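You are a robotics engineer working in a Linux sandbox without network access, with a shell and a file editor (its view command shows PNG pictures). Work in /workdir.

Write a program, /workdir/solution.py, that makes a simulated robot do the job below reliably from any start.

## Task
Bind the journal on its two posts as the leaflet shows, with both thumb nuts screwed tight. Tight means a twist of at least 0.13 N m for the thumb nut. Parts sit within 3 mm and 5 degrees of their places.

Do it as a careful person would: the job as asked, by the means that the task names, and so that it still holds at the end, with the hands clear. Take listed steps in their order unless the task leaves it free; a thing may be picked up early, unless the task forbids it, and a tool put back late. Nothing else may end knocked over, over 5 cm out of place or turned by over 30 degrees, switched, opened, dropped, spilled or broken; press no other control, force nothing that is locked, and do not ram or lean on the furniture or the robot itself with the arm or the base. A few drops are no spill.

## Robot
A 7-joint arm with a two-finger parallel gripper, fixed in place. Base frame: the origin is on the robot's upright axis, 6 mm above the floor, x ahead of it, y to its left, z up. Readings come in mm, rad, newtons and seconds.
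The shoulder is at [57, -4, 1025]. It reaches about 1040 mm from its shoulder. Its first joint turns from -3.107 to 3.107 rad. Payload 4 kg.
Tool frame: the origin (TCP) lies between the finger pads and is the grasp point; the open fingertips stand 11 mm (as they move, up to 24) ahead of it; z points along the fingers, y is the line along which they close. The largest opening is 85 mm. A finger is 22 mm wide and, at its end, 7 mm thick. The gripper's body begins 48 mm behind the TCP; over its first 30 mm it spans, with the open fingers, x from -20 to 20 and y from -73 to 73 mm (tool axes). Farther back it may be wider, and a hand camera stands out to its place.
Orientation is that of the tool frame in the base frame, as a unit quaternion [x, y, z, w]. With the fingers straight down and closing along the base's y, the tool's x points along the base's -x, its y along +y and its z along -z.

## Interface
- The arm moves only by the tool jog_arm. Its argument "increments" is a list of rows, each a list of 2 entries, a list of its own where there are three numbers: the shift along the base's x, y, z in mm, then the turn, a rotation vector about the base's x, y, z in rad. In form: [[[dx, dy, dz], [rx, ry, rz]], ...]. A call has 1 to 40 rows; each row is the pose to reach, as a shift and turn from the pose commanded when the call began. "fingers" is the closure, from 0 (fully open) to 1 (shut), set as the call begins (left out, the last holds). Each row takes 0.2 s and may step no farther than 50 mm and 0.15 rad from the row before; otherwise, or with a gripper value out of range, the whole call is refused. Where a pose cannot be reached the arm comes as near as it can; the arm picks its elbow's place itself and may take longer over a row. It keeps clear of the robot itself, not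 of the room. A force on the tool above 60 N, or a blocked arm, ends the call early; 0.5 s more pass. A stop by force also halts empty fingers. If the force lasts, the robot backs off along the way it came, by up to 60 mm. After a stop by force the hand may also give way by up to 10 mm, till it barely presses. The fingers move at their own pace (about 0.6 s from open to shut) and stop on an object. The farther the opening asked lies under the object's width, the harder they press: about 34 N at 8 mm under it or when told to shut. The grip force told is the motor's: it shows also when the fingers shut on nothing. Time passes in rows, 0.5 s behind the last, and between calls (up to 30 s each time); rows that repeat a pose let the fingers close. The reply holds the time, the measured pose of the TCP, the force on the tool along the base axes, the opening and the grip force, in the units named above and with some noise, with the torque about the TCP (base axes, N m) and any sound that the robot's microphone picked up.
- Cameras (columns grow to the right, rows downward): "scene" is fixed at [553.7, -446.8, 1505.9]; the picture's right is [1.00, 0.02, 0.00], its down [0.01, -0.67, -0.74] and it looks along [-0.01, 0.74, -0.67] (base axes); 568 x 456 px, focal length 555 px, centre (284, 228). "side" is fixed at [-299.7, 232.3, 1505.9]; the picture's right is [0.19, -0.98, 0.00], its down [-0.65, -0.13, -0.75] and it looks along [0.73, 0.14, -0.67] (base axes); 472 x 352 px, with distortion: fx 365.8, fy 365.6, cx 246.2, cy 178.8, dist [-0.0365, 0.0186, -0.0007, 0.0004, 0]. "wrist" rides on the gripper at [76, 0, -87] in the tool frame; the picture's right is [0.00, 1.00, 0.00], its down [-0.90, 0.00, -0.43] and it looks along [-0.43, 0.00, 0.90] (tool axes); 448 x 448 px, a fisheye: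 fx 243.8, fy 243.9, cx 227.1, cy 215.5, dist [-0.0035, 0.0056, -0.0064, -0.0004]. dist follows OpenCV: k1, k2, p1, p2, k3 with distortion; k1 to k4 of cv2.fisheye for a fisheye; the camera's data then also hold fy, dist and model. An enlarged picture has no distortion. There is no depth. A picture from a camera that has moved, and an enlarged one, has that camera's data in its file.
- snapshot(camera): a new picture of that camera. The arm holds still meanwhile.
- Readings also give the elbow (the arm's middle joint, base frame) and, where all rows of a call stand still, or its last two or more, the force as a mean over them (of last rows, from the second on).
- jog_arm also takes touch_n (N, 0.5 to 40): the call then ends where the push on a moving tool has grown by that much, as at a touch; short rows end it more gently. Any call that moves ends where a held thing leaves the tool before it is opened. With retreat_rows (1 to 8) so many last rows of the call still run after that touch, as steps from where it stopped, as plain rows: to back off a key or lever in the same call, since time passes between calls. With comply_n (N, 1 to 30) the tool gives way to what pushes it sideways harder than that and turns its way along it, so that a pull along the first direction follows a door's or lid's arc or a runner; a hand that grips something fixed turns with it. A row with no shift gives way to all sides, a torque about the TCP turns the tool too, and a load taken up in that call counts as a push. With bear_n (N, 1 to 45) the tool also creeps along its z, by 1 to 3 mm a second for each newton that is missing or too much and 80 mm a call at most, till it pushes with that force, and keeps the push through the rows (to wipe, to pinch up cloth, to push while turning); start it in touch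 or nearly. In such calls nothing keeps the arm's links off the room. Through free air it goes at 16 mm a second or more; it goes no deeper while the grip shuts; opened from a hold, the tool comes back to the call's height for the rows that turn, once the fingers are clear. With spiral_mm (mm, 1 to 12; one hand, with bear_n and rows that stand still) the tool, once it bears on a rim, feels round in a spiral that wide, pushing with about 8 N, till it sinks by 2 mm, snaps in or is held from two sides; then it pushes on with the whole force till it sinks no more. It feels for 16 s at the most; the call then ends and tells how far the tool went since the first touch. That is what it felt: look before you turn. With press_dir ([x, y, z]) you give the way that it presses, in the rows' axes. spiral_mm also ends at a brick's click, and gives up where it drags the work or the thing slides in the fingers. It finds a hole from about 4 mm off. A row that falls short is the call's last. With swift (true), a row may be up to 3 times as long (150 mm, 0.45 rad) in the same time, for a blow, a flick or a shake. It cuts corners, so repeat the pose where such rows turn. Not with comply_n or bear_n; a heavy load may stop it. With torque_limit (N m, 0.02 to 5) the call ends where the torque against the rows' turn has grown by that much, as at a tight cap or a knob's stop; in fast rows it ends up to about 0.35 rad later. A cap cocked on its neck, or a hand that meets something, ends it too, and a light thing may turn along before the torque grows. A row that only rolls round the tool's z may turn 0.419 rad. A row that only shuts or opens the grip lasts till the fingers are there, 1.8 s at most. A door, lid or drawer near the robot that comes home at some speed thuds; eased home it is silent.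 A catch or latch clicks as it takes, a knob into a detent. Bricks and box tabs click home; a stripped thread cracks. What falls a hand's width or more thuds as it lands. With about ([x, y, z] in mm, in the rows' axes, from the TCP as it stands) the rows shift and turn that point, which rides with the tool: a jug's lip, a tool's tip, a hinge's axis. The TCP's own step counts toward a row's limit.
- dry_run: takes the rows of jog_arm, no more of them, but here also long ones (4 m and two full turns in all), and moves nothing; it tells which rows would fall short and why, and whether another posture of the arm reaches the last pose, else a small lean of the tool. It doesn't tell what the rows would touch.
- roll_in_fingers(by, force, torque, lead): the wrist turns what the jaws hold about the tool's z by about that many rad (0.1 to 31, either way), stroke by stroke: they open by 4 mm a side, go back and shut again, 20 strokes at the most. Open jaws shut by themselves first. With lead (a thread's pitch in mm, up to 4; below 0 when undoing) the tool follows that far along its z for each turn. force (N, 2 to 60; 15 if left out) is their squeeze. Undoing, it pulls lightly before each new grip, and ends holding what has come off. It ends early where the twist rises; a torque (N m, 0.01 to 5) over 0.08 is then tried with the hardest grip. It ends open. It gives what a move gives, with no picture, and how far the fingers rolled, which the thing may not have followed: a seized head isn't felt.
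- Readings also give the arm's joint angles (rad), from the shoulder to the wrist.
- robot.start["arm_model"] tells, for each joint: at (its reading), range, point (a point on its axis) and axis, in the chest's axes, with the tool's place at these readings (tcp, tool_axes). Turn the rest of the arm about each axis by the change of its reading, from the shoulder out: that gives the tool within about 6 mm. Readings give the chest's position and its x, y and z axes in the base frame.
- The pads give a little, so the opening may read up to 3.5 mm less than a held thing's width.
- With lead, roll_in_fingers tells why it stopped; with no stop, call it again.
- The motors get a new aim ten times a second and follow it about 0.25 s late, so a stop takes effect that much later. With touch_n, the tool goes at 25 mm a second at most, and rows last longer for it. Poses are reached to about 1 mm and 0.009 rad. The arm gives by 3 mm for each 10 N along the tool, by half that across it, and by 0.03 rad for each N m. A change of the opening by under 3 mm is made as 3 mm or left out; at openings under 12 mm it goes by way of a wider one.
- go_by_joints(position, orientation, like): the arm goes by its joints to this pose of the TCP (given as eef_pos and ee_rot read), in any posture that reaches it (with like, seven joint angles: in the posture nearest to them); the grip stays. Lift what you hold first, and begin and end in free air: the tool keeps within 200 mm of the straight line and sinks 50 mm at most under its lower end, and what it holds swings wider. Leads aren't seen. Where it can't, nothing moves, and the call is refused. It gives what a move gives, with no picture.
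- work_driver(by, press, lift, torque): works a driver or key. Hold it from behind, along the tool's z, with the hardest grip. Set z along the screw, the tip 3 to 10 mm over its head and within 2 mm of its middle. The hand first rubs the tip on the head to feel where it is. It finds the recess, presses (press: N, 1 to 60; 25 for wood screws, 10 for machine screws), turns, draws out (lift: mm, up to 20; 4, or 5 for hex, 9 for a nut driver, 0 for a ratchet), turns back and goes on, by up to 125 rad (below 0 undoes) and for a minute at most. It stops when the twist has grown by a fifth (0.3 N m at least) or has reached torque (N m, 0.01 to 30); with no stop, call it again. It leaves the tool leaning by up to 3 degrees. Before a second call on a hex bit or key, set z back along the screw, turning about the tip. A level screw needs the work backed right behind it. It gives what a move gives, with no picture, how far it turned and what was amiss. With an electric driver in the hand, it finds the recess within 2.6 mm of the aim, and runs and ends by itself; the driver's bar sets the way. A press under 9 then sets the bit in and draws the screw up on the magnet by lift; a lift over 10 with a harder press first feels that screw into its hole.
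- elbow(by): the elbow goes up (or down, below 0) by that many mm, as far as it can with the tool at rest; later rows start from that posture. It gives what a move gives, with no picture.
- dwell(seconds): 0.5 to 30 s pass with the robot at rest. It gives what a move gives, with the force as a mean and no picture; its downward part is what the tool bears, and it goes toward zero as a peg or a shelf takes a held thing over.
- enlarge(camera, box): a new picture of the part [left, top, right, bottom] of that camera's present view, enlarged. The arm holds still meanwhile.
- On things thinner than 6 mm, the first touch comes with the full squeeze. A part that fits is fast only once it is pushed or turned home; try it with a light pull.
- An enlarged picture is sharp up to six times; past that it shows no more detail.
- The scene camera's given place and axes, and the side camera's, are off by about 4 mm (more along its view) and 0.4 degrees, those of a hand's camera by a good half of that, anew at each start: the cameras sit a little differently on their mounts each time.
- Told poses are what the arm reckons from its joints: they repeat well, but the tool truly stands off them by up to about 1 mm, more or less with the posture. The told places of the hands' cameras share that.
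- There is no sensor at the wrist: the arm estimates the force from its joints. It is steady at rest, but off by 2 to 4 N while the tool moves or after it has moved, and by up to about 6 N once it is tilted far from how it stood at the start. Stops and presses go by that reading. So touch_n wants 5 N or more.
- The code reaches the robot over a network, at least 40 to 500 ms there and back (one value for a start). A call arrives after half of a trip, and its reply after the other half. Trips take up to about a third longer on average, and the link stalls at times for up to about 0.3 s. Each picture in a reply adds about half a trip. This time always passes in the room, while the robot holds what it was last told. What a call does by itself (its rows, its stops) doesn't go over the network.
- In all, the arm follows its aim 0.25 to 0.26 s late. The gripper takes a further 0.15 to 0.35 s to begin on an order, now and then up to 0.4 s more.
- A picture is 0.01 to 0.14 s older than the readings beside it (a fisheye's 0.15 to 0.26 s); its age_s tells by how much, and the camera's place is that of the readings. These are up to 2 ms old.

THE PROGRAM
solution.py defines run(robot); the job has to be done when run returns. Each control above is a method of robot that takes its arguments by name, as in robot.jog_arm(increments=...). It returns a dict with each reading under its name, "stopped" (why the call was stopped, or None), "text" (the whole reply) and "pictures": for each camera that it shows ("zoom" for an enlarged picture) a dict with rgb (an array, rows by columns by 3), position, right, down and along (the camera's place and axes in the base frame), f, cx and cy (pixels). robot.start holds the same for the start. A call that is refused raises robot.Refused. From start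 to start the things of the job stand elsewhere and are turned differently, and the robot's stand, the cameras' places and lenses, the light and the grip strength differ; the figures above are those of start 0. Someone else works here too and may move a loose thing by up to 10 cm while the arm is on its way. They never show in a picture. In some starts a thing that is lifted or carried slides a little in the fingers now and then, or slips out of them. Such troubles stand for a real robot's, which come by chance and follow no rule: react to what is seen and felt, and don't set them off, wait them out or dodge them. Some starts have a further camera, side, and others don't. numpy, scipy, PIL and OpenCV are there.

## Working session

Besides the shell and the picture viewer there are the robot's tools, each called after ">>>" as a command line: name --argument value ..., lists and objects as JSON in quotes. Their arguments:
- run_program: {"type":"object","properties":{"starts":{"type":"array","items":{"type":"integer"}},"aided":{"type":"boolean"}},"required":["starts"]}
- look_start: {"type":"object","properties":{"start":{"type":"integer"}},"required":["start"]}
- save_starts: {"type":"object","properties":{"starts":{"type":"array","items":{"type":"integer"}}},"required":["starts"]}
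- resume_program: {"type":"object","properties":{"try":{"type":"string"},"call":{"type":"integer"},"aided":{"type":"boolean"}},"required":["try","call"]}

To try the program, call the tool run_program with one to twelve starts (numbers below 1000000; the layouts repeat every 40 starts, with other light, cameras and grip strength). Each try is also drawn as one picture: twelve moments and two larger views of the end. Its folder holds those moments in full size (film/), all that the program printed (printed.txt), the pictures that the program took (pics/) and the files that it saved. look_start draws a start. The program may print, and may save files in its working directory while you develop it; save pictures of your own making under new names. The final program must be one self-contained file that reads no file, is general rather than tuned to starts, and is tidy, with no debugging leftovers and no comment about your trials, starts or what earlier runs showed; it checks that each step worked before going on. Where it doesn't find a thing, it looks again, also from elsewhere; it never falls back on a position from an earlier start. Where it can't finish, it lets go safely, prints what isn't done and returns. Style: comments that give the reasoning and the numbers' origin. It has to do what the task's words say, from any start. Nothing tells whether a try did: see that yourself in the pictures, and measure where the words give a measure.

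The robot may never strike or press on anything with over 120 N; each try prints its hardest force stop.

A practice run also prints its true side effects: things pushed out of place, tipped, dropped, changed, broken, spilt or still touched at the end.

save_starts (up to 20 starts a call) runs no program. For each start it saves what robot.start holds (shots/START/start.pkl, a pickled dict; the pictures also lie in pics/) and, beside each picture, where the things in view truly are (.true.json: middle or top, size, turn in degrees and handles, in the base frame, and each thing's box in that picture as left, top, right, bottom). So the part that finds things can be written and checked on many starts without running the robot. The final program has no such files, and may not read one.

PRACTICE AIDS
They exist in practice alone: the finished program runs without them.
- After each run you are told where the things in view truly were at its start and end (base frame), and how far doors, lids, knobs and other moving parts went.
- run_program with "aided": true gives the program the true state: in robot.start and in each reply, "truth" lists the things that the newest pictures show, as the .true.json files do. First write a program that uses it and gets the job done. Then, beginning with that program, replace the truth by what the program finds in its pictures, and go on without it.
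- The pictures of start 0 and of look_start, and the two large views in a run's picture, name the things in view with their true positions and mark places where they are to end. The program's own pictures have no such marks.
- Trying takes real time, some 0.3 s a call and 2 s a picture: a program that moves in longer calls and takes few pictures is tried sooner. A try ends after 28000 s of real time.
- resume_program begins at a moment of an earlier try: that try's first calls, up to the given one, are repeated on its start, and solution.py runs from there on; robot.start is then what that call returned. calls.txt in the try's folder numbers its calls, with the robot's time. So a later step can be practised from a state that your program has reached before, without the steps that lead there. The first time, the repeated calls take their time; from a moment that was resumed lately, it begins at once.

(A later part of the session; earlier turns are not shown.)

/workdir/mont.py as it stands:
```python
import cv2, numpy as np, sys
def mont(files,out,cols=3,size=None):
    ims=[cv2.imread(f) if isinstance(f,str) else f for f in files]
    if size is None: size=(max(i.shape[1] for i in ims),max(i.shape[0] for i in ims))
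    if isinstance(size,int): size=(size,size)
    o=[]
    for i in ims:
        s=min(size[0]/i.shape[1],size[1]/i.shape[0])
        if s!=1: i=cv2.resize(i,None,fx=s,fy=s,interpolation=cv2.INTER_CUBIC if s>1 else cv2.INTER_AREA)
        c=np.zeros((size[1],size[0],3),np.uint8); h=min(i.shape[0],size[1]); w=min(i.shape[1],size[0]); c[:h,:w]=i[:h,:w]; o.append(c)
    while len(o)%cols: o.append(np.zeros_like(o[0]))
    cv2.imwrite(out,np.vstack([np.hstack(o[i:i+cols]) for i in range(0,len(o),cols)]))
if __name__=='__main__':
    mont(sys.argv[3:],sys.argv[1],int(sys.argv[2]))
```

```bash
cd /workdir && head -c 29000 src/g_job.py
```

```text
# ----------------------------------------------------------------------------------------- the job

STEPS = [step for page in PAGES for step in
         [(page, None)] + [(NUT if page is PAGES[-1] else BEAD, post) for post in (0, 1)]]
TOUCH = 8.0           # N; the force estimate wanders by up to 4 N while the tool moves
TIGHT = 0.2           # N m; half as much again as asked, for the error of the estimate
PITCH = 0.8           # mm; that of an M5 thread, as the posts are 5 mm thick


@dataclass(eq=False)
class Load:
    """What the fingers hold."""
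    kind: object
    width: float
    held: np.ndarray      # its pose in the tool frame

    @property
    def points(self):
        return apply(self.held, body_points(self.kind))

    @property
    def underside(self):
        return SHEET_THICKNESS if isinstance(self.kind, Page) else RING_HEIGHT / 2

    @property
    def holes(self):
        """Their lower mouths, in its own frame."""
        return at_height(HOLES if isinstance(self.kind, Page) else np.zeros((1, 2)), -self.underside)


class Job:
    def __init__(self, robot):
        self.arm = Arm(robot)
        self.board = None   # pose
        self.tips = None    # where the posts' tips were last seen; the journal has 2 mm of play in the jig
        self.loose = []     # things known to lie about
        self.bound = []     # things on the posts
        self.load = None

    # ------------------------------------------------------------------------------------ moving

    def terrain(self, margin, posts=(5, 5)):
        return Terrain(self.board, self.loose + self.bound, margin, posts)

    def go(self, goal, pace=20, **options):
        """A straight move that has to arrive."""
        if not self.arm.move(goal, pace, **options):
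            raise Setback(f"a move ended early ({self.arm.stopped or 'out of reach'})")

    def rise(self, by):
        self.go(shifted(self.arm.aim, Z * by))

    def travel(self, goal):
        """Go anywhere, no higher than needed, so that a part that slips doesn't fall far."""
        arm = self.arm
        way = arm.way_to(goal)
        poses = [way(share) for share in np.linspace(0, 1, 100)]
        lifts = np.zeros(len(poses))
        if self.board is not None:
            terrain = self.terrain(8, posts=(12, 12))
            np.maximum(terrain.heights, 15, out=terrain.heights)  # a loose thing may have been moved
            points = hand_points(round(arm.opening))
            points = np.r_[points, self.load.points] if self.load else points
            lifts = np.array([10 - terrain.clearance(pose, points) for pose in poses]).clip(0)
            # The arm cuts corners, so it rises 20 mm early and on a slope.
            swept = np.array([apply(pose, [[0, 0, 0], [90, 0, 0]]) for pose in poses])
            gone = np.r_[0, np.linalg.norm(np.diff(swept, axis=0), axis=2).max(1).cumsum()]
            lifts = (lifts - 0.7 * (np.abs(gone - gone[:, None]) - 20).clip(0)).max(1)
        path = [shifted(pose, Z * lift) for pose, lift in zip(poses, lifts)]
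        if lifts[0] > 6:
            self.go(path[0], 30)
        if not arm.follow(path + [goal] * int(lifts[-1] <= 6), 35):
            raise Setback(f"a move ended early ({arm.stopped or 'out of reach'})")
        if lifts[-1] > 6:
            self.go(goal)

    def look_from(self, eye, target):
        """Bring the camera to the eye, or as near as the arm reaches, with its axis on the target."""
        out = self.arm.outwards(target) if self.board is None else self.board[:3, 1]
        for pull in range(0, 400, 20):
            place = eye - self.arm.outwards(eye) * pull
            along = unit(target - place)
            down = unit(along * (along @ out) - out)
            tool = pose_of(place, np.array([np.cross(down, along), down, along]).T) @ inverse(CAMERA_MOUNT)
            if self.arm.strain(tool) < 15:
                self.travel(tool)
                self.arm.raise_elbow()
                return
        raise Setback("the camera can't be brought there")

    # ----------------------------------------------------------------------------------- finding

    def find_board(self):
        """Find the jig from above, and calibrate the wrist camera on it."""
        arm = self.arm
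        # The room's camera looks at the work; a table is about 750 mm high.
        scene = arm.robot.start["pictures"]["scene"]
        work = scene["position"] + scene["along"] * (755 - scene["position"][2]) / scene["along"][2]
        arm.set_opening(STROKE)
        for swivel in (0, 0.45, -0.45, 0.9, -0.9):
            out = turn(Z * swivel) @ arm.outwards(work)
            centre = np.array([*(arm.shoulder + out * 500)[:2], work[2]])
            self.board = None
            try:
                self.look_from(centre + Z * 470, centre - out * 150)
                score, board = find_jig(arm.picture_round(centre, 420), centre)
                if score > 0.5 and self.calibrate_on(board):
                    return
            except Setback as setback:
                print(f"Looking for the jig: {setback}.")
        raise GiveUp("the jig wasn't found")

    def calibrate_on(self, board):
        arm = self.arm
        views = [arm.picture_round(board[:3, 3], 120)]
        board = slide_model(views[0], jig_model, board, 12, blur=1.5)[1]
        self.board = fit_edges(views[0], jig_model, board, (6, 4, 2, 1), (9, 9, 20, 1e-4, 1e-4, 0.2))
        if edge_support(views[0], jig_model, self.board) < 0.45:
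            return False
        # Rolls show the camera's place across the tool, leans its place along it.
        out = arm.outwards(self.board[:3, 3])
        for roll, outward, sideways in ((0, 0, 0), (1.5, 0.1, 0.38), (1.5, 0.1, -0.38),
                                        (0, 0.4, 0), (-1.5, 0.1, -0.38), (-1.5, 0.1, 0.38)):
            axes = fingers_down(np.arctan2(out[1], out[0]) + np.pi + roll, np.cross(out, Z) * outward + out * sideways)
            self.travel(pose_of(apply(self.board, [5, 0, 0]) - axes @ [30, 0, 150], axes))
            views.append(arm.picture(apply(self.board, at_height(JIG * 1.12, 0))))
        arm.correction, self.board, misfit = calibrate(views, self.board)
        self.tips = apply(self.board, at_height(HOLES, POST_HEIGHT))
        return misfit < 0.8

    def survey(self, thorough=False):
        """Map the loose things anew. From over the board's front edge the camera also sees what lies
        on the table before it; a thorough survey looks from behind too, and on top of the pages."""
        self.loose = []
        here = apply(inverse(self.board), self.arm.pose[:3, 3])
        first = 200 if here[0] > 0 else -200
        lookouts = [(first, -135, -125), (-first, -135, -125)]
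        lookouts += [(-first, 110, -70), (first, 110, -70)] * thorough
        for x, y, aim in lookouts:
            self.look_from(apply(self.board, [x, y, 420]), apply(self.board, [x, aim, 0]))
            tiles = [self.arm.picture(apply(self.board, at_height(rectangle(-150, 150, -120, 120) + middle, 0)))
                     for middle in itertools.product((x - 140, x + 140), (-100, 115))]
            xs, ys = np.arange(x - 285, x + 285, 1.5), np.arange(-215, 230, 1.5)
            self.find_pages(tiles, xs[::2], ys[::2], thorough)
            self.find_rings(tiles, xs, ys, thorough)

    def find_pages(self, tiles, xs, ys, thorough):
        frame = shifted(self.board, Z * 13)  # the height of an ornament on the board
        image, covered = top_view(tiles, frame, xs, ys)
        clues = [(score, page, apply(frame, [xs[column], ys[row], 0])) for page in PAGES
                 for score, row, column in peaks(ornament_scores(image, xs[1] - xs[0], page) * covered,
                                                 0.12 if thorough else 0.25, 2, 14)]
        for _, page, ornament in sorted(clues, key=lambda clue: -clue[0]):
            known = [thing for thing in self.loose + self.bound if isinstance(thing.kind, Page)]
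            if any(thing.kind is page or (thing in self.loose and np.linalg.norm(
                    apply(inverse(thing.pose), ornament)[:2]) < 40) for thing in known):
                continue
            view = self.arm.picture_round(ornament, 105)
            support, pose = search_page(view, page, ornament, 10, (15, 32) if thorough else (15,))
            if support > 0.55 and page_kind(view, pose) is page:
                self.loose.append(Thing(page, pose))

    def floors(self, point):
        """The heights in the board frame of what a ring near this point could be lying on."""
        local = apply(inverse(self.board), point)
        if inside(JIG, local, -6):
            pages = [thing for thing in self.bound if isinstance(thing.kind, Page)]
            top = SHEET_THICKNESS + (SHEET_THICKNESS + RING_HEIGHT) * len(pages) - RING_HEIGHT * bool(pages)
            return [top, top + RING_HEIGHT]
        heights = [0.0] * int(inside(BOARD, local, 12)) + [TABLE_Z] * int(not inside(BOARD, local, -12))
        for thing in self.loose:
            if isinstance(thing.kind, Page) and inside(SHEET, apply(inverse(thing.pose), point), 3):
                heights.append(thing.pose[2, 3] - self.board[2, 3])
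        return heights

    def find_rings(self, tiles, xs, ys, thorough):
        frame = shifted(self.board, Z * 5)
        image, covered = top_view(tiles, frame, xs, ys)
        grid = np.dstack(np.meshgrid(xs, ys))
        free = covered & (grid[..., 1] > TABLE_FRONT + 4) & (grid[..., 1] < LEAFLET[0, 1] - 12)
        for thing in self.loose + self.bound[::3] + [Thing(None, shifted(self.board, Z * JIG_HEIGHT))]:
            if not isinstance(thing.kind, Ring) and not thorough:
                corners = apply(thing.pose, at_height(SHEET if thing.kind else JIG, 0))
                outline = apply(inverse(frame), tiles[0].onto_plane(tiles[0].project(corners), frame[:3, 3]))
                free &= ~inside(outline[:, :2], grid, 3)
        zooms = []
        cell = xs[1] - xs[0]
        for _, row, column in peaks(blob_scores(image, cell) * free, 0.25, 50 if thorough else 22, 16 / cell):
            point = apply(frame, [xs[column], ys[row], 0])
            around = point + at_height(polygon(22, 8), 0)
            view = next((zoom for zoom in zooms if zoom.shows(around).all()), None)
            if view is None:
                view = self.arm.picture(around)
                zooms.append(view)
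            ring = search_ring(view, point, self.board, self.floors(point), 7)
            if ring and ring.evidence > 14:
                self.note_ring(ring)

    def note_ring(self, ring):
        """Add a ring to the map, unless it is known better or is one on a post."""
        if np.linalg.norm(apply(inverse(self.board), ring.pose[:3, 3])[:2] - HOLES, axis=1).min() < 9:
            return
        twins = [thing for thing in self.loose if isinstance(thing.kind, Ring)
                 and np.linalg.norm((thing.pose - ring.pose)[:2, 3]) < 13]
        if all(ring.evidence > twin.evidence for twin in twins):
            self.loose = [thing for thing in self.loose if thing not in twins] + [ring]

    def choose(self, kind):
        """The handiest loose thing of a kind; if none is known, look again, then look harder."""
        for thorough in (False, True, None):
            things = [thing for thing in self.loose if thing.kind is kind]
            if things:
                return min(things, key=lambda thing: np.linalg.norm((thing.pose - self.board)[:2, 3])
                           + 500 * (abs(thing.pose[2, 2]) < 0.95) + 40 * max(0, 25 - thing.evidence))
            if thorough is not None:
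                self.survey(thorough)
        raise GiveUp(f"no {kind.name} was found")

    def look_closely(self, thing):
        """Measure a thing anew from just above it. Returns the board's pose as it shows beside the
        thing, since its edge matters for a ring on the table; None if the thing isn't there."""
        point, board = thing.pose[:3, 3], self.board
        if isinstance(thing.kind, Page):
            view = self.arm.picture(apply(thing.pose, at_height(SHEET * 1.25, 0)))
            guess = slide_model(view, page_model(thing.kind), thing.pose, 10, thing.pose[:3, 2], 1.5)[1]
            support, pose = fit_page(view, thing.kind, guess)
            if support < 0.6:
                support, pose = search_page(view, thing.kind, apply(thing.pose, [ORNAMENT_X, 0, 10]), 20)
            if support < 0.55 or page_kind(view, pose) is not thing.kind:
                return None
            thing.pose = pose
            return board
        for reach in (7, 22):
            view = self.arm.picture_round(point, reach + 19)
            if not inside(BOARD, apply(inverse(board), point), -20):
                board = fit_edges(view, board_model, self.board, (3, 1.5, 0.8), (2, 2, 0.01, 1e-5, 1e-5, 1e-5))
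            found = search_ring(view, point, board, self.floors(point), reach)
            if found and found.evidence > 20:
                thing.kind, thing.pose, thing.evidence = found.kind, found.pose, found.evidence
                return board
        return None

    # ---------------------------------------------------------------------------------- planning

    def seat(self, kind, post):
        """Where the next thing of this kind belongs."""
        pages = sum(isinstance(thing.kind, Page) for thing in self.bound)
        layers = SHEET_THICKNESS + pages * (SHEET_THICKNESS + RING_HEIGHT)  # up to the top of the rings
        if isinstance(kind, Ring):
            return pose_of(self.tips[post] + Z * (layers - RING_HEIGHT / 2 - POST_HEIGHT), self.board[:3, :3])
        across = unit(self.tips[1] - self.tips[0])
        spine = pose_of(self.tips.mean(0), np.array([np.cross(across, Z), across, Z]).T)
        return spine @ pose_of([-HOLES[0, 0], 0, layers + SHEET_THICKNESS - POST_HEIGHT])

    def posts_terrain(self, post):
        """A ring's own post passes between the fingers."""
        return self.terrain(1.5, [1.5 if index == post else 5 for index in (0, 1)])

    def plan_threading(self, load, post, terrain, since):
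        """A cost, and the pose in which the load is let go on the posts; infinite if it can't be."""
        skew = angle_between(load.held[:3, 2], -Z)
        off_axis = np.hypot(*load.held[:2, 3])
        if skew > 32 * DEG or (load.kind is NUT and (skew > 4 * DEG or off_axis > 1.8)):
            return np.inf, None  # a nut is turned by rolling the tool, so it has to be held coaxially
        seat = self.seat(load.kind, post)
        to_tip = POST_HEIGHT - (seat[2, 3] - self.board[2, 3])
        is_page = isinstance(load.kind, Page)
        options = []
        for yaw in [0] if is_page else np.arange(0, 360, 15) * DEG:
            part = nudged(seat, [0, 0, 0, 0, 0, yaw])
            tool = part @ inverse(load.held)
            options.append((self.arm.strain(shifted(tool, Z * (to_tip + 20)), since), part, tool))
        best = np.inf, None
        for cost, part, tool in sorted(options, key=lambda option: option[0]):
            if cost >= best[0] or self.arm.posture(tool) is None:
                continue
            # The palm keeps the lowest beads off their seats; they slide down the rest by themselves.
            short = max(0.0, 1 - terrain.hand_clearance(tool, load.width))
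            if short > (max(to_tip - 20, 1) if load.kind is BEAD else 1):
                continue
            if is_page:
                cost += 3 * (~past_hand(apply(load.held, at_height(HOLES, 0)), load.width)).sum()
            best = min(best, (cost + 0.3 * short, shifted(part, Z * short)), key=lambda option: option[0])
        return best

    def plan_grasp(self, thing, post, board):
        """The best grasp, and whether the thing can go on the posts in it without being set down."""
        others = [other for other in self.loose + self.bound if other is not thing]
        terrain, at_posts = Terrain(board, others, 2.5), self.posts_terrain(post)
        if isinstance(thing.kind, Page):
            terrain.add_thing(thing, 0, ornament=False)
        best = np.inf, None, None, False
        for cost, axes, offset, width, middle, line in sorted(grasp_options(thing), key=lambda option: option[0]):
            if cost >= best[0]:
                break
            tool = pose_of(middle - axes @ [offset, 0, fingertip_z(width) - 6], axes)
            cost += self.arm.strain(shifted(tool, Z * LOOK))
            if cost >= best[0] or self.arm.posture(tool) is None:
                continue
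            tool = shifted(tool, Z * max(0.0, GAP - terrain.hand_clearance(tool, width)))
            overlap = pad_overlap(tool, width, middle, line)
            cost += 2 * max(0.0, 7 - overlap)
            if overlap < 3.5 or cost >= best[0]:
                continue
            load = Load(thing.kind, width, facing_hand(thing.kind, inverse(tool) @ thing.pose))
            threading = self.plan_threading(load, post, at_posts, tool)[0]
            detour = 20 + release_attitude(load.kind, load.held, width)[0] if threading > 20 else np.inf
            if cost + min(threading, detour) < best[0]:
                best = cost + min(threading, detour), tool, load, threading < detour
        if best[1] is None:
            raise Setback(f"there is no way to grip the {thing.kind.name}")
        return best[1:]

    def plan_spot(self, avoid):
        """A tool pose that sets the load down on a free part of the board, within easy reach."""
        load, arm = self.load, self.arm
        is_page = isinstance(load.kind, Page)
        attitude = release_attitude(load.kind, load.held, load.width)[1]
        terrain, roomy = self.terrain(3), self.terrain(6 if is_page else 22)
        spots = at_height(grid_points(np.arange(-345, 346, 15), np.arange(-135, 136, 15)), 0)
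        spots = spots[(roomy.under(spots) <= 0) & (is_page | inside(BOARD, spots, -45))]
        places = apply(self.board, spots)
        costs = (0.01 * np.linalg.norm((places - arm.pose[:3, 3])[:, :2], axis=1)
                 + 0.03 * np.abs(np.linalg.norm((places - arm.shoulder)[:, :2], axis=1) - 500))
        for place in avoid:
            costs[np.linalg.norm((places - place)[:, :2], axis=1) < 60] = np.inf
        best = np.inf, None
        for index, yaw in itertools.product(np.argsort(costs), np.arange(0, 360, 15) * DEG):
            if costs[index] + 1 >= best[0]:
                break
            axes = turn(Z * yaw) @ attitude
            tool = pose_of(places[index] - axes @ load.held[:3, 3], axes)
            points = apply(terrain.to_board @ tool, load.points)
            if is_page and roomy.under(points).max() > 0:
                continue
            lift = max(0.5 - points[:, 2].min(), GAP - (apply(tool, hand_points(round(load.width)))
                                                       - self.board[:3, 3])[:, 2].min())
            tool = shifted(tool, Z * lift)
            cost = costs[index] + arm.strain(tool)
            if is_page:  # it is to be taken up again with the camera on the side of the holes
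                cost += arm.strain(pose_of(tool[:3, 3], fingers_down(heading(axes @ load.held[:3, :3]))), tool)
            if cost < best[0] and terrain.hand_clearance(tool, load.width) > 0.5:
                best = cost, tool
        if best[1] is None:
            raise GiveUp(f"there is no room to set the {load.kind.name} down")
        return best[1]

    # ---------------------------------------------------------------------------------- handling

    def pick(self, thing, post):
        """Take a thing up. Returns whether it can go straight on the posts; None if it isn't there,
        or is of the other kind."""
        arm, kind = self.arm, thing.kind
        tool, load, direct = self.plan_grasp(thing, post, self.board)
        for _ in range(3):
            looked_from = shifted(tool, Z * LOOK)
            if abs(arm.opening - load.width - PLAY) > 3:
                arm.set_opening(load.width + PLAY)
            self.travel(looked_from)
            board = self.look_closely(thing)
            if board is None:
                self.loose.remove(thing)
                if isinstance(kind, Page) or thing.evidence > 25:
                    raise Setback(f"the {kind.name} is no longer where it was")
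            if board is None or thing.kind is not kind:
                return None
            tool, load, direct = self.plan_grasp(thing, post, board)
            step = inverse(looked_from) @ shifted(tool, Z * LOOK)
            if np.linalg.norm(step[:3, 3]) < 15 and np.linalg.norm(turn_vector(step[:3, :3])) < 0.3:
                break
        if abs(arm.opening - load.width - PLAY) > 3:
            arm.set_opening(load.width + PLAY)
        self.travel(shifted(tool, Z * 40))
        if not arm.move(tool, 8, touch_n=TOUCH) and np.linalg.norm((arm.pose - tool)[:3, 3]) > 2.5:
            raise Setback(f"the hand met something on its way down to the {kind.name}")
        arm.set_opening(0)
        self.loose.remove(thing)
        self.load = load
        load.held = facing_hand(kind, inverse(arm.pose) @ thing.pose)
        self.check_grip()
        self.rise(30)
        self.check_grip()
        return direct

    def holding(self):
        return self.load is not None and self.arm.opening > self.load.width - 6

    def check_grip(self):
        """The opening may read up to 3.5 mm less than the width held."""
        if not self.holding() or self.arm.opening > self.load.width + 2.5:
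            raise Setback(f"the {self.load.kind.name} isn't in the fingers as planned")

    def measure_load(self):
        """See how the load sits in the fingers: it can slide along the pads and swivel between them."""
        self.check_grip()
        load, tool = self.load, self.arm.pose
        is_page = isinstance(load.kind, Page)
        model = sheet_model if is_page else ring_model(load.kind)
        view = self.arm.picture(apply(tool @ load.held, body_points(load.kind) * (1.15 if is_page else 1.9)))
        pivot = pose_of([0, 0, fingertip_z(load.width) - 4])
        best = 0.0, None
        for swivel in np.array([0, 10, -10, 22, -22, 36, -36]) * DEG:
            guess = tool @ nudged(pivot, [0, 0, 0, 0, swivel, 0]) @ inverse(pivot) @ load.held
            guess = slide_model(view, model, guess, 7, tool[:3, 2], 1.0 if is_page else 0.5)[1]
            pose = fit_edges(view, model, guess, (4, 2, 1, 0.7) if is_page else (2, 1, 0.6, 0.4),
                             (4, 1, 2, 0.04, 0.2, 0.05), tool[:3, :3])
            best = max(best, (edge_support(view, model, pose, 0.35), pose), key=lambda fit: fit[0])
            if best[0] > 0.75:
                break
        if best[0] < 0.45:
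            raise Setback(f"the {load.kind.name} can't be made out in the fingers")
        load.held = facing_hand(load.kind, inverse(tool) @ best[1])
        return view

    def let_go(self):
        self.arm.set_opening(self.load.width + PLAY)
        self.load = None

    def set_down(self):
        """Put the load on a free spot, from where it can be gripped square."""
        arm, load, avoid = self.arm, self.load, []
        for _ in range(3):
            tool = self.plan_spot(avoid)
            self.travel(shifted(tool, Z * 30))
            if arm.move(tool, 8, touch_n=TOUCH) or arm.pose[2, 3] < tool[2, 3] + 3 or not self.holding():
                break
            avoid.append(tool[:3, 3])
            self.rise(30)
        pose = arm.pose @ load.held
        self.let_go()
        self.rise(40)
        if isinstance(load.kind, Ring) and abs(pose[2, 2]) > 0.5:
            pose = pose_of([*pose[:2, 3], self.board[2, 3] + RING_HEIGHT / 2], self.board[:3, :3])
        self.loose.append(Thing(load.kind, pose, evidence=50))

    def find_tips(self, post):
        """Measure one post's tip, or both, in the arm's present reckoning. False if none is seen."""
        seen = False
        for index in (0, 1) if post is None else (post,):
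            guess = self.board @ pose_of([*HOLES[index], POST_HEIGHT])
            view = self.arm.picture_round(guess[:3, 3], 10)
            pose = slide_model(view, tip_model, guess, 5, blur=0.2)[1]
            pose = fit_edges(view, tip_model, pose, (0.6, 0.4, 0.3), (1, 1, 0.05, 1e-4, 1e-4, 1e-4))
            if edge_support(view, tip_model, pose, 0.2) > 0.45:
                self.tips[index, :2], seen = pose[:2, 3], True
        return seen

    def carry_to_posts(self, post):
        """Bring the load beside the posts and measure their tips. Returns the height for letting go.

        The tool is already turned as it will be, and the camera almost plumb over the tips, so that
        the errors of the arm's reckoning and of the camera's mount drop out.
        """
        arm, load = self.arm, self.load
        part = self.plan_threading(load, post, self.posts_terrain(post), arm.aim)[1]
        if part is None:
            raise Setback(f"the {load.kind.name} can't be threaded in this grip")
        tool = shifted(part, Z * (self.tips[0, 2] + HOVER + 7 + load.underside - part[2, 3])) @ inverse(load.held)
        if post is None:
            aside = 40 * self.board[:3, 0]
        else:
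            aside = (part[:3, 3] - (tool @ CAMERA_MOUNT)[:3, 3]) * [1, 1, 0]
            aside = unit(aside) * np.clip(np.linalg.norm(aside) - 10, 30, 66)
        self.travel(shifted(tool, aside))
        self.check_grip()
        if not self.find_tips(post):
            raise Setback("the posts' tips aren't to be seen")
        return part[2, 3] - load.underside - self.tips[0, 2]

    def hole_offsets(self, post):
        """From the tips to the load's holes."""
        return apply(self.arm.pose @ self.load.held, self.load.holes) - (self.tips if post is None else self.tips[post])

    def over_tips(self, post, height):
        """The aim that puts the load level, with its holes this high over the tips."""
        part, seat = self.arm.pose @ self.load.held, self.seat(self.load.kind, post)
        axes = (seat if post is None else level(part))[:3, :3]  # a ring's turn about its bore is free
        goal = pose_of([*seat[:2, 3], self.tips[0, 2] + height + self.load.underside], axes)
        return goal @ inverse(part) @ self.arm.aim

    def line_up(self, post):
        """Bring the load's holes over the tips; it is measured again after each move, as it may slide."""
        for _ in range(6):
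            self.measure_load()
            # The arm's rounding leaves up to 0.7 mm; the posts' chamfers take 1.5 mm.
            offsets = self.hole_offsets(post) - Z * HOVER
            if (np.linalg.norm(offsets[:, :2], axis=1).max() < 0.9 and np.abs(offsets[:, 2]).max() < 1.5
                    and angle_between((self.arm.pose @ self.load.held)[:3, 2], Z) < 3 * DEG):
                return
            self.go(self.over_tips(post, HOVER), 15)
        raise Setback(f"the {self.load.kind.name} can't be lined up with the posts")

    def enter(self, post):
        """Lower the load over the tips. A miss swivels it in the fingers before much force is felt,
        so the camera has to confirm it."""
        height = 3 - THREAD
        arrived = self.arm.move(self.over_tips(post, height), 3, touch_n=TOUCH)
        self.measure_load()
        return arrived and self.hole_offsets(post)[:, 2].max() < height + 2.5

    def pass_step(self, post):
        """Where the thread ends, a hole catches on the post unless it is central to half a millimetre.
        A caught load is at a known height to the tips, so one view then gives its offset precisely."""
        arm, load = self.arm, self.load
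        for _ in range(12):
            if arm.follow([self.over_tips(post, height - THREAD) for height in (1.5, -5)], 1.5, touch_n=6):
                return True
            eye = self.measure_load().eye
            part, excess = arm.pose @ load.held, self.hole_offsets(post)[:, 2].mean() + THREAD
            if abs(excess) < 2:
                ray = apply(part, load.holes).mean(0) - eye
                load.held = inverse(arm.pose) @ shifted(part, -excess * ray / ray[2])
                self.find_tips(post)
        return False

    def thread(self, post):
        """Put the load on the posts and lower it to its seat."""
        arm, load = self.arm, self.load
        for _ in range(3):
            release = self.carry_to_posts(post)
            self.line_up(post)
            above = arm.aim
            if load.kind is NUT:
                self.screw(post)
                break
            if self.enter(post) and (release > -THREAD - 1 or self.pass_step(post)):
                rest = self.hole_offsets(post)[:, 2].mean() - release - 0.5
                arm.move(shifted(arm.aim, -Z * rest), 8 if rest > 10 else 2, touch_n=TOUCH)
                if self.hole_offsets(post)[:, 2].mean() < release + 3:
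                    self.let_go()
                    break
            self.check_grip()
            self.rise(above[2, 3] - arm.aim[2, 3])
        else:
            raise Setback(f"the {load.kind.name} doesn't go on the posts")
```

```bash
cd /workdir && tail -c +29001 src/g_job.py; nproc; free -g
```

```text
        self.rise(above[2, 3] + 8 - arm.aim[2, 3])

    def screw(self, post):
        arm = self.arm
        arm.move(self.over_tips(post, -THREAD - 2), 1.5, touch_n=6)
        self.measure_load()
        for _ in range(4):
            reply = arm.read(arm.robot.roll_in_fingers(by=31, lead=PITCH, torque=TIGHT))
            arm.aim = arm.pose.copy()
            arm.picture_round(self.tips[post], 25)
            if reply["stopped"]:
                break
        self.let_go()

    def is_seated(self, kind, post):
        """Whether the picture from where the hand is shows a thing of this kind in its place."""
        seat, model = self.seat(kind, post), model_of(kind)
        view = self.arm.picture(apply(seat, body_points(kind) * (1.2 if isinstance(kind, Page) else 2.2)))
        pose = slide_model(view, model, seat, 3, blur=0.6)[1]
        pose = fit_edges(view, model, pose, (2, 1, 0.7), (2, 2, 1, 0.03, 0.03, 0.03))
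        # The next layer down is 13 mm away.
        return edge_support(view, model, pose, 0.4) > 0.5 and np.abs((pose - seat)[:3, 3]).max() < 4

    # --------------------------------------------------------------------------------- the steps

    def empty_hand(self):
        """After a setback: what is still held goes to a free spot."""
        self.arm.jog([self.arm.aim] * 2)
        if self.holding():
            self.arm.move(shifted(self.arm.aim, Z * 25))
            try:
                self.measure_load()
            except Setback:
                pass
            self.set_down()
        elif self.load:
            self.let_go()

    def inspect(self, kind, post):
        """Whether this step's thing is in its place after all, as seen from either side."""
        middle = self.seat(kind, post)[:3, 3]
        for side in (-70, 70):
            self.look_from(middle + self.board[:3, :3] @ [side, -50, 260 + self.board[2, 3] - middle[2]],
                           middle - 60 * self.board[:3, 1])
            if self.arm.opening < STROKE - 3:
                self.arm.set_opening(STROKE)
            if self.is_seated(kind, post):
                return True
        return False

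    def add(self, kind, post):
        """One step of the leaflet."""
        troubled = False
        for _ in range(12):
            try:
                if troubled:
                    self.empty_hand()
                    if self.inspect(kind, post):
                        break
                    self.survey()
                    troubled = False
                direct = self.pick(self.choose(kind), post)
                if direct:
                    self.thread(post)
                    if self.is_seated(kind, post):
                        break
                    raise Setback(f"the {kind.name} isn't in its place")
                if direct is not None:
                    self.measure_load()
                    self.set_down()
            except Setback as setback:
                print(f"Step {len(self.bound) + 1}: {setback}.")
                troubled = True
        else:
            raise GiveUp(f"the {kind.name} couldn't be put on")
        self.bound.append(Thing(kind, self.seat(kind, post)))


def run(robot):
    job = Job(robot)
    try:
        job.find_board()
        for kind, post in STEPS:
            job.add(kind, post)
        print("The journal is bound and both nuts are tight.")
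    except (GiveUp, Setback, robot.Refused) as reason:
        missing = ", ".join(kind.name for kind, _ in STEPS[len(job.bound):])
        print(f"Stopped, as {reason}. Not done: {missing}.")
2
               total        used        free      shared  buff/cache   available
Mem:               3           0           3           0           0           3
Swap:              0           0           0
```

```bash
cd /workdir && ls runs/018_start5 && cat dev/lib.py && tail -n 42 runs/018_start5/trace.txt | cut -c1-420
```

```text
calls.txt
film
film.png
log.pkl
pics
printed.txt
solution.py
trace.txt
import glob,pickle,sys,time
sys.path.insert(0,'/workdir')
import mont
for _f in sorted(glob.glob('/workdir/src/[a-z]_*.py')): exec(compile(open(_f).read(),_f,'exec'))
np.set_printoptions(precision=2,suppress=True,linewidth=220)
def load(run):
    d=pickle.load(open(f'/workdir/runs/{run}/log.pkl','rb'))
    d['views']=[]
    for l in d['log']:
        d['views'].append(None if l['picture']['rgb'].ndim<3 else getview(l))
    return d
def draw(v,items=(),scale=1,crop=None,text=None):
    im=cv2.resize(np.ascontiguousarray(v.rgb[...,::-1]).astype(np.uint8),None,fx=scale,fy=scale,interpolation=cv2.INTER_CUBIC)
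    for k,(model,pose) in enumerate(items):
        _,px,_=edge_pixels(v,model,pose)
        for p in px: cv2.circle(im,tuple(np.round(((p+.5)*scale-.5)*16).astype(int)),12,[(0,255,0),(255,0,255),(255,255,0)][k%3],-1,cv2.LINE_AA,4)
    if crop is not None:
        c=(v.project(crop[0])*scale).astype(int); r=int(crop[1]/v.pixel_size(crop[0])*scale)
        im=cv2.getRectSubPix(im,(2*r,2*r),(float(c[0]),float(c[1])))
        im=cv2.resize(im,(300,300),interpolation=cv2.INTER_CUBIC)
    if text: cv2.putText(im,text,(3,14),0,0.5,(255,255,255),1,cv2.LINE_AA)
    return im
import colorsys
def truth_pages(d):
    return {next(p for p in PAGES if p.name.split()[0]==t['name'].split()[0]):t for t in d['truth'] if 'bead' not in t['name']}

def getview(l):
    p=dict(l['picture'])
    if p['rgb'].ndim<3: p['rgb']=cv2.imdecode(p['rgb'],1)[...,::-1]
    v=View(p,l['correction'],l['opening']); v.tag=l['tag']; return v
def show(run,idx,out='/tmp/a.png',cols=5,size=300):
    d=load(run); ims=[]
    for i in idx:
        l=d['log'][i]; im=draw(getview(l),text='%d %s %s'%(i,l['tag'].split('/')[-1],' '.join('%.2f'%f[1] for f in l['fits'][:1])))
        fits=l['fits'] if 'ring' in l['tag'] else sorted([f for f in l['fits'] if len(f[0])>0.7*max(len(g[0]) for g in l['fits'])],key=lambda f:-f[1])[:1]
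        for px,_ in fits:
            for p in px: cv2.circle(im,tuple(np.round(p*16).astype(int)),14,(0,255,0),-1,cv2.LINE_AA,4)
        ims.append(im)
    mont.mont(ims,out,cols,size)
if __name__=='__main__':
    show(sys.argv[1],[i for a in sys.argv[2].split(',') for i in (range(int(a.split('-')[0]),int(a.split('-')[-1])+1))],cols=int(sys.argv[3]) if len(sys.argv)>3 else 5,size=int(sys.argv[4]) if len(sys.argv)>4 else 300)
find_tips[c501 v242 0.0s] True [-35.33  43.38] sup1.00 
measure_load[c502 v243 0.0s] [ 0.69 -1.   20.25] sk0.7 sup0.89 part [21.5 75.3 98.6] y30 t0.6 F[-0.2  0.2  0. ]
measure_load[c504 v244 0.0s] [ 0.05 -0.67 19.75] sk0.8 sup0.88 part [-34.9  43.6  89.8] y30 t0.8 F[1.  0.7 0.2]
measure_load[c506 v245 0.0s] [ 0.42 -0.46 19.73] sk1.1 sup0.92 part [-35.3  43.4  79.8] y30 t0.8 F[-0.6  1.5  0.4]
is_seated[c511 v246 0.0s] True sup0.88
add[c511 v246 0.8s] ==== 15 spacer bead done
plan_grasp[c511 v246 0.1s] [-207.4  -90.9   26.5] y113 t1.1 held [11.45 -0.03 25.38] sk0.0 direct True
look_closely[c514 v247 0.1s] front cover [-211.4  -80.3    1.9] y-67 t3.7 e0 sup0.83 
plan_grasp[c514 v247 0.1s] [-206.4  -92.1   26.6] y113 t3.7 held [11.3  -0.01 25.4 ] sk0.0 direct True
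pick[c518 v247 0.4s] open 28.1 q[0.56 1.73 0.41]
find_tips[c521 v249 0.1s] True [-37.   -40.24 -35.15  44.23] sup0.97 
measure_load[c522 v250 0.1s] [10.87 -0.07 26.53] sk0.5 sup0.38 part [40.   0.8 94.7] y-1 t0.6 F[ 0.7  1.4 -0.7]
measure_load[c524 v251 0.0s] [11.33 -0.46 24.6 ] sk3.7 sup0.92 part [-1.2  1.1 89.3] y-1 t3.3 F[ 2.4  1.5 -0.4]
measure_load[c526 v252 0.0s] [10.83 -0.48 24.89] sk3.8 sup0.89 part [ 0.1  1.1 88.3] y-1 t0.2 F[ 0.3  1.  -0.9]
measure_load[c528 v253 0.0s] [10.78 -0.01 25.21] sk3.7 sup0.81 part [-0.7  1.9 76.6] y-1 t0.4 F[1.7 2.  0.1]
  call 529 jog_arm {'touch_n': 6} eef_pos: [466.6, 354.9, 854.5] | contact_force: [1.0, 1.6, 0.7] | moment: [-0.4, 0.06, -0.02] | opening: 28.1 | stopped in row 6: TOUCH
measure_load[c530 v254 0.0s] [10.85 -0.83 25.14] sk3.5 sup0.78 part [-0.9  0.6 74.3] y-1 t0.6 F[1.  1.6 0.7]
find_tips[c532 v256 0.1s] True [-36.68 -40.58 -34.92  43.67] sup0.85 off [ -0.38   0.25 -10.31  -0.66   0.16  -9.69]
is_seated[c537 v257 0.0s] True sup0.78
add[c537 v257 1.0s] ==== 16 front cover done
plan_grasp[c537 v257 0.1s] [161.5  39.8  25.8] y-180 t0.0 held [ 0.    0.   20.78] sk0.0 direct True
look_closely[c540 v258 0.1s] thumb nut [161.7  38.9   5. ] y-0 t0.0 e50 sup0.78 
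plan_grasp[c540 v258 0.1s] [161.7  38.9  25.8] y-165 t0.0 held [ 0.    0.   20.77] sk0.0 direct True
pick[c544 v258 0.5s] open 21.6 q[0.22 1.24 2.21]
find_tips[c546 v259 0.0s] True [-36.3  -40.29] sup0.94 
measure_load[c547 v260 0.0s] [-0.24 -0.52 19.49] sk0.9 sup0.95 part [21.6 -7.9 97.5] y15 t1.1 F[0.1 2.8 0.4]
measure_load[c549 v261 0.0s] [-0.05 -0.47 18.91] sk1.7 sup0.95 part [-37.  -39.6  90.9] y15 t1.0 F[ 0.3  0.6 -1.2]
measure_load[c551 v262 0.0s] [ 0.63 -0.54 18.91] sk2.0 sup0.97 part [-36.4 -40.4  90.1] y15 t0.3 F[ 0.1  1.8 -1.2]
  call 552 jog_arm {'touch_n': 6} eef_pos: [403.8, 363.8, 856.3] | contact_force: [0.3, 0.8, -0.1] | moment: [-0.21, 0.09, 0.05] | opening: 21.2 | stopped in row 9: TOUCH
measure_load[c553 v263 0.0s] [ 0.83 -0.14 18.75] sk2.7 sup0.98 part [-36.7 -40.6  81.6] y15 t1.2 F[ 0.3  0.8 -0.1]
  call 554 roll_in_fingers {'by': 31, 'lead': 0.8, 'torque': 0.2} eef_pos: [401.1, 362.8, 853.4] | contact_force: [0.1, 2.4, -1.1] | mean force: [0.19, 2.35, -0.96] | moment: [-0.51, -0.01, -0.07] | opening: 32.0 | fingers rolled: 17.977 | strokes: 6
  call 556 roll_in_fingers {'by': 31, 'lead': 0.8, 'torque': 0.2} eef_pos: [399.9, 361.9, 851.8] | contact_force: [-0.1, 1.4, 1.1] | mean force: [-0.17, 1.41, 1.01] | moment: [-0.38, 0.01, -0.14] | opening: 32.0 | fingers rolled: 15.882 | strokes: 6
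  call 558 roll_in_fingers {'by': 31, 'lead': 0.8, 'torque': 0.2} eef_pos: [400.7, 362.1, 852.0] | contact_force: [-0.7, 2.0, 0.2] | mean force: [-1.14, 1.59, 0.69] | moment: [-0.42, -0.17, -0.04] | opening: 31.6 | fingers rolled: 4.73 | strokes: 4 | stopped: the twist at the wrist rose to the torque asked for
is_seated[c562 v267 0.0s] True sup0.95
add[c562 v267 1.7s] ==== 17 thumb nut done
!! Step 18: there is no way to grip the thumb nut.
is_seated[c566 v268 0.0s] False sup0.32
is_seated[c569 v269 0.0s] False sup0.22
survey[c595 v292 13.0s] 5 beads 1 nuts: bead [-253.7  175.5   -7.9] y180 t81.5 e17; bead [-55.7 -67.5  10. ] y0 t70.7 e16; nut [270.1 183.8 -13. ] y0 t0.1 e45; bead [ 55.5 -65.1  10. ] y180 t70.5 e17; bead [253.5 178.5  -9.3] y1 t90.0 e15; bead [55.3 57.8 10.1] y180 t70.0 e15
!! Step 18: there is no way to grip the thumb nut.
!! Stopped, as dev: too many setbacks. Not done: thumb nut.
wall 3202 s
```

```bash
cd /workdir && grep -h "survey" runs/018_start*/trace.txt | cut -c1-1500; grep -h '!!' runs/018_start*/trace.txt
```

```text
survey[c64 v50 12.9s] 11 beads 2 nuts: teal [381.6 132.4   5.3] y178 t0.7 e0; pink [346.2 -30.5   3.1] y131 t1.1 e0; bead [105.  -25.6   5. ] y-0 t0.0 e49; bead [ 201.9 -115.4    5. ] y-0 t0.0 e45; bead [ 146.9 -147.4    5. ] y-0 t0.0 e44; bead [181.9 -61.5   5. ] y-0 t0.0 e40; bead [114.  -84.5   5. ] y-0 t0.0 e38; bead [222.9   7.7   5. ] y-0 t0.0 e50; bead [105.   34.5   5. ] y-0 t0.0 e51; bead [104.9 104.8   5. ] y-0 t0.0 e51; nut [  57.  -127.4    5. ] y0 t0.0 e60; bead [241.1 125.9   5. ] y-0 t0.0 e51; blue [-300.2   77.9    3.7] y1 t0.9 e0; yellow [-170.    78.3    3. ] y2 t0.2 e0; brown [-300.6  -75.9    2.3] y-2 t0.8 e0; front [-158.  -119.9    2.2] y116 t1.6 e0; bead [ -22.2 -110.     5. ] y-0 t0.0 e50; bead [-252.6  178.2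   -9.3] y178 t90.0 e18; nut [-56.6 -63.9  11.7] y0 t70.8 e18
survey[c435 v188 4.5s] 3 beads 1 nuts: bead [-253.6  177.7   -7.9] y-180 t81.8 e19; bead [-56.  -65.2  10. ] y0 t71.5 e17; bead [ 56.3 -67.1  10. ] y180 t71.0 e17; nut [242.2 193.  -13. ] y-0 t0.0 e43
survey[c64 v51 13.3s] 12 beads 5 nuts: teal [311.   92.9   2.1] y84 t0.1 e0; pink [328.1 -77.5   2.6] y-179 t0.5 e0; bead [180.6 -41.4   5. ] y-0 t0.0 e44; bead [ 106.7 -143.6    5. ] y-0 t0.0 e48; bead [ 146.9 -156.6    5. ] y-0 t0.0 e42; bead [172.7   0.6   5. ] y-0 t0.0 e51; bead [216.8 -68.6   5. ] y-0 t0.0 e39; bead [106.6   8.6   5. ] y-0 t0.0 e49; bead [ 210.8 -121.5    5. ] y-0 t0.0 e45; bead [105.2 105.3   7.9] y120 t1.5 e59; nut [ 56.1 -63.3  11.8] y180 t70.4 e15; nut [56.1 62.4 11.7] y-180 t70.7 e15; nut [161.6  39.7   5. ] y0 t0.0 e64; nut [269.8 184.  -13. ] y-0 t0.1 e44; brown [-362.6  -84.1    2.8] y-2 t0.2 e0; blue [-300.2   76.     3.5] y1 t0.3 e0; front [-212.   -80.1    1.8] y-67 t1.1 e0; yellow [-169.8   76.1    2.8] y2 t0.2 e0; bead [ -81.7 -152.1    5. ] y-0 t0.0 e51; bead [-253.7  175.5   -7.9] y180 t80.9 e17; bead [  43.6 -139.1    7.9] y-0 t1.1 e57; bead [-55.6 -67.6  10. ] y0 t70.4 e17; nut [-56.5  59.5  11.7] y-0 t71.3 e15
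survey[c328 v167 13.4s] 8 beads 3 nuts: pink [ 284.7 -121.     4. ] y-176 t1.4 e0; bead [180.7 -41.3   5. ] y-0 t0.0 e43; bead [ 146.8 -156.5    5. ] y-0 t0.0 e42; nut [161.6  39.9   5. ] y-0 t0.0 e64; bead [ 210.8 -121.5    5. ] y-0 t0.0 e44; bead [216.6 -68.4   5. ] y-0 t0.0 e40; nut [269.8 184.3 -13. ] y-0 t0.1 e47; bead [253.2 179.   -9.3] y-177 t90.0 e15; nut [56.  62.5 11.8] y-180 t70.0 e15; blue [-299.9   75.8    3.7] y1 t0.5 e0; front [-211.8  -80.1    1.7] y-67 t1.1 e0; bead [-253.3  195.3   -7.9] y179 t83.5 e15; bead [-253.4  176.8   -7.9] y180 t81.4 e18; bead [-55.7 -67.6  10. ] y-0 t71.6 e17
survey[c473 v234 13.6s] 5 beads 2 nuts: front [-211.9  -79.9    1.4] y-67 t1.1 e0; bead [-89.  -45.8   5. ] y-0 t0.0 e45; bead [-253.5  176.5   -7.9] y179 t81.4 e17; bead [ 210.7 -121.5    5. ] y-0 t0.0 e44; nut [161.5  39.8   5. ] y0 t0.0 e64; nut [269.6 184.2 -13. ] y0 t0.0 e44; bead [253.1 178.9  -9.3] y1 t90.0 e15; bead [ 55.4 -65.1  10. ] y180 t70.7 e18
survey[c595 v292 13.0s] 5 beads 1 nuts: bead [-253.7  175.5   -7.9] y180 t81.5 e17; bead [-55.7 -67.5  10. ] y0 t70.7 e16; nut [270.1 183.8 -13. ] y0 t0.1 e45; bead [ 55.5 -65.1  10. ] y180 t70.5 e17; bead [253.5 178.5  -9.3] y1 t90.0 e15; bead [55.3 57.8 10.1] y180 t70.0 e15
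survey[c65 v51 14.1s] 11 beads 4 nuts: teal [355.2 132.3   2.1] y48 t0.1 e0; pink [321.  -46.4   3.9] y-98 t1.0 e0; bead [ 173.8 -157.2    5. ] y-0 t0.0 e47; bead [ 131.7 -140.3    5. ] y-0 t0.0 e42; bead [205.8   8.8   5. ] y-0 t0.0 e54; bead [150.8  18.7   5. ] y-0 t0.0 e51; bead [159.8 -31.4   5. ] y-0 t0.0 e47; bead [104.7  35.9   5. ] y-0 t0.0 e56; nut [158.9 -73.3   5. ] y-0 t0.0 e49; nut [56.1 59.5 11.8] y-180 t70.5 e15; nut [218.9 -79.3   5. ] y0 t0.0 e47; bead [105.3 104.5   7.9] y90 t1.2 e59; yellow [-169.5   76.4    3.1] y2 t0.1 e0; blue [-299.8   76.2    4. ] y1 t0.6 e0; front [-178.5  -91.6    2.4] y-172 t1.2 e0; brown [-386.5  -77.     1.7] y104 t12.7 e0; bead [   6.6 -108.8    5. ] y-0 t0.0 e53; bead [  70.7 -120.8    5. ] y-0 t0.1 e54; bead [-253.2  175.4   -7.9] y-180 t81.5 e17; bead [-55.2 -67.2  10. ] y0 t69.9 e19; nut [-56.   60.   11.7] y-0 t71.3 e16
survey[c260 v139 14.0s] 7 beads 3 nuts: pink [321.  -46.4   3.9] y-98 t1.0 e0; bead [ 173.9 -157.3    5. ] y-0 t0.0 e47; bead [ 131.8 -140.3    5. ] y-0 t0.0 e42; bead [205.8   8.8   5. ] y-0 t0.0 e57; bead [160.  -31.5   5. ] y-0 t0.0 e47; nut [218.9 -79.3   5. ] y0 t0.0 e47; nut [158.9 -73.3   5. ] y-0 t0.0 e48; nut [ 56.3 -64.1  11.8] y180 t70.7 e18; bead [228.9 203.  -13. ] y-0 t0.1 e50; bead [236.1  60.4   9.7] y-2 t1.5 e57; blue [-299.8   76.3    3.8] y1 t0.6 e0; front [-178.5  -91.7    2.2] y-172 t1.3 e0; bead [-253.2  176.4   -7.9] y180 t81.5 e17
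survey[c376 v198 14.1s] 8 beads 3 nuts: blue [-299.7   76.3    3.8] y1 t0.6 e0; front [-178.3  -91.6    2.5] y-172 t1.3 e0; bead [-253.2  176.5   -7.9] y180 t81.6 e19; bead [-55.1 -67.2  10. ] y-0 t70.1 e16; bead [ 173.5 -157.2    5. ] y-0 t0.0 e48; bead [158.3 -15.    5. ] y-0 t0.0 e50; bead [236.2  62.6   5. ] y-0 t0.0 e54; nut [158.5 -73.2   5. ] y0 t0.0 e48; nut [218.5 -79.1   5. ] y0 t0.0 e47; bead [228.6 202.9 -13. ] y-0 t0.1 e50; bead [253.3 175.4  -8. ] y0 t81.8 e17; bead [ 55.3 -65.6  10. ] y180 t70.9 e16; nut [251.8 193.9  -7.4] y3 t90.0 e14
survey[c500 v258 14.1s] 3 beads 2 nuts: front [-178.1  -91.6    2.4] y-172 t1.2 e0; bead [-253.   176.1   -7.9] y-180 t81.1 e15; nut [218.7 -79.3   5. ] y0 t0.0 e47; nut [158.7 -73.4   5. ] y-0 t0.0 e48; bead [228.5 203.  -13. ] y-0 t0.1 e48; bead [243.4 177.3  -8. ] y-4 t83.2 e14
survey[c64 v50 14.2s] 11 beads 4 nuts: teal [334.7  84.4   2.6] y105 t0.2 e0; pink [ 396.5 -102.5    1.5] y-123 t10.8 e0; bead [233.3 -55.3   5. ] y-0 t0.0 e45; bead [211.2 -18.2   5. ] y-0 t0.0 e48; bead [ 121.3 -143.5    5. ] y-0 t0.0 e42; bead [105.3  33.6   5. ] y-0 t0.0 e55; bead [  83.3 -160.4    5. ] y-0 t0.0 e55; bead [ 168.1 -150.3    5. ] y-0 t0.0 e46; nut [195.2 -98.3   5. ] y0 t0.0 e50; nut [199.3  29.9   5. ] y0 t0.0 e64; bead [105.8 102.3   7.9] y90 t1.1 e58; bead [229.4  76.9   5. ] y-0 t0.0 e56; nut [ 56.7 -66.1  11.7] y180 t70.5 e19; blue [-300.3   78.6    3.3] y1 t0.4 e0; front [-155.8  -97.6    2.9] y140 t1.4 e0; brown [-344.4  -82.4    2.9] y-69 t0.8 e0; yellow [-169.9   78.8    3. ] y2 t0.2 e0; bead [  26.6 -140.5    5. ] y-0 t0.1 e56; bead [ 40.6 -95.4   5. ] y-0 t0.1 e52; bead [-253.7  198.    -7.9] y179 t84.0 e14; nut [-56.4  62.5  11.7] y-0 t70.4 e15
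!! Step 18: there is no way to grip the thumb nut.
!! The journal is bound and both nuts are tight.
!! Step 10: the pink page can't be threaded in this grip.
!! Step 14: the spacer bead can't be threaded in this grip.
!! Step 18: there is no way to grip the thumb nut.
!! Step 18: there is no way to grip the thumb nut.
!! Stopped, as dev: too many setbacks. Not done: thumb nut.
!! Step 8: the spacer bead isn't in the fingers as planned.
!! Step 11: a move ended early (stopped in row 4: the held thing left the tool; the commanded pose is now the measured one).
!! Step 15: there is no way to grip the spacer bead.
!! Stopped, as dev: time. Not done: thumb nut.
!! The journal is bound and both nuts are tight.
```

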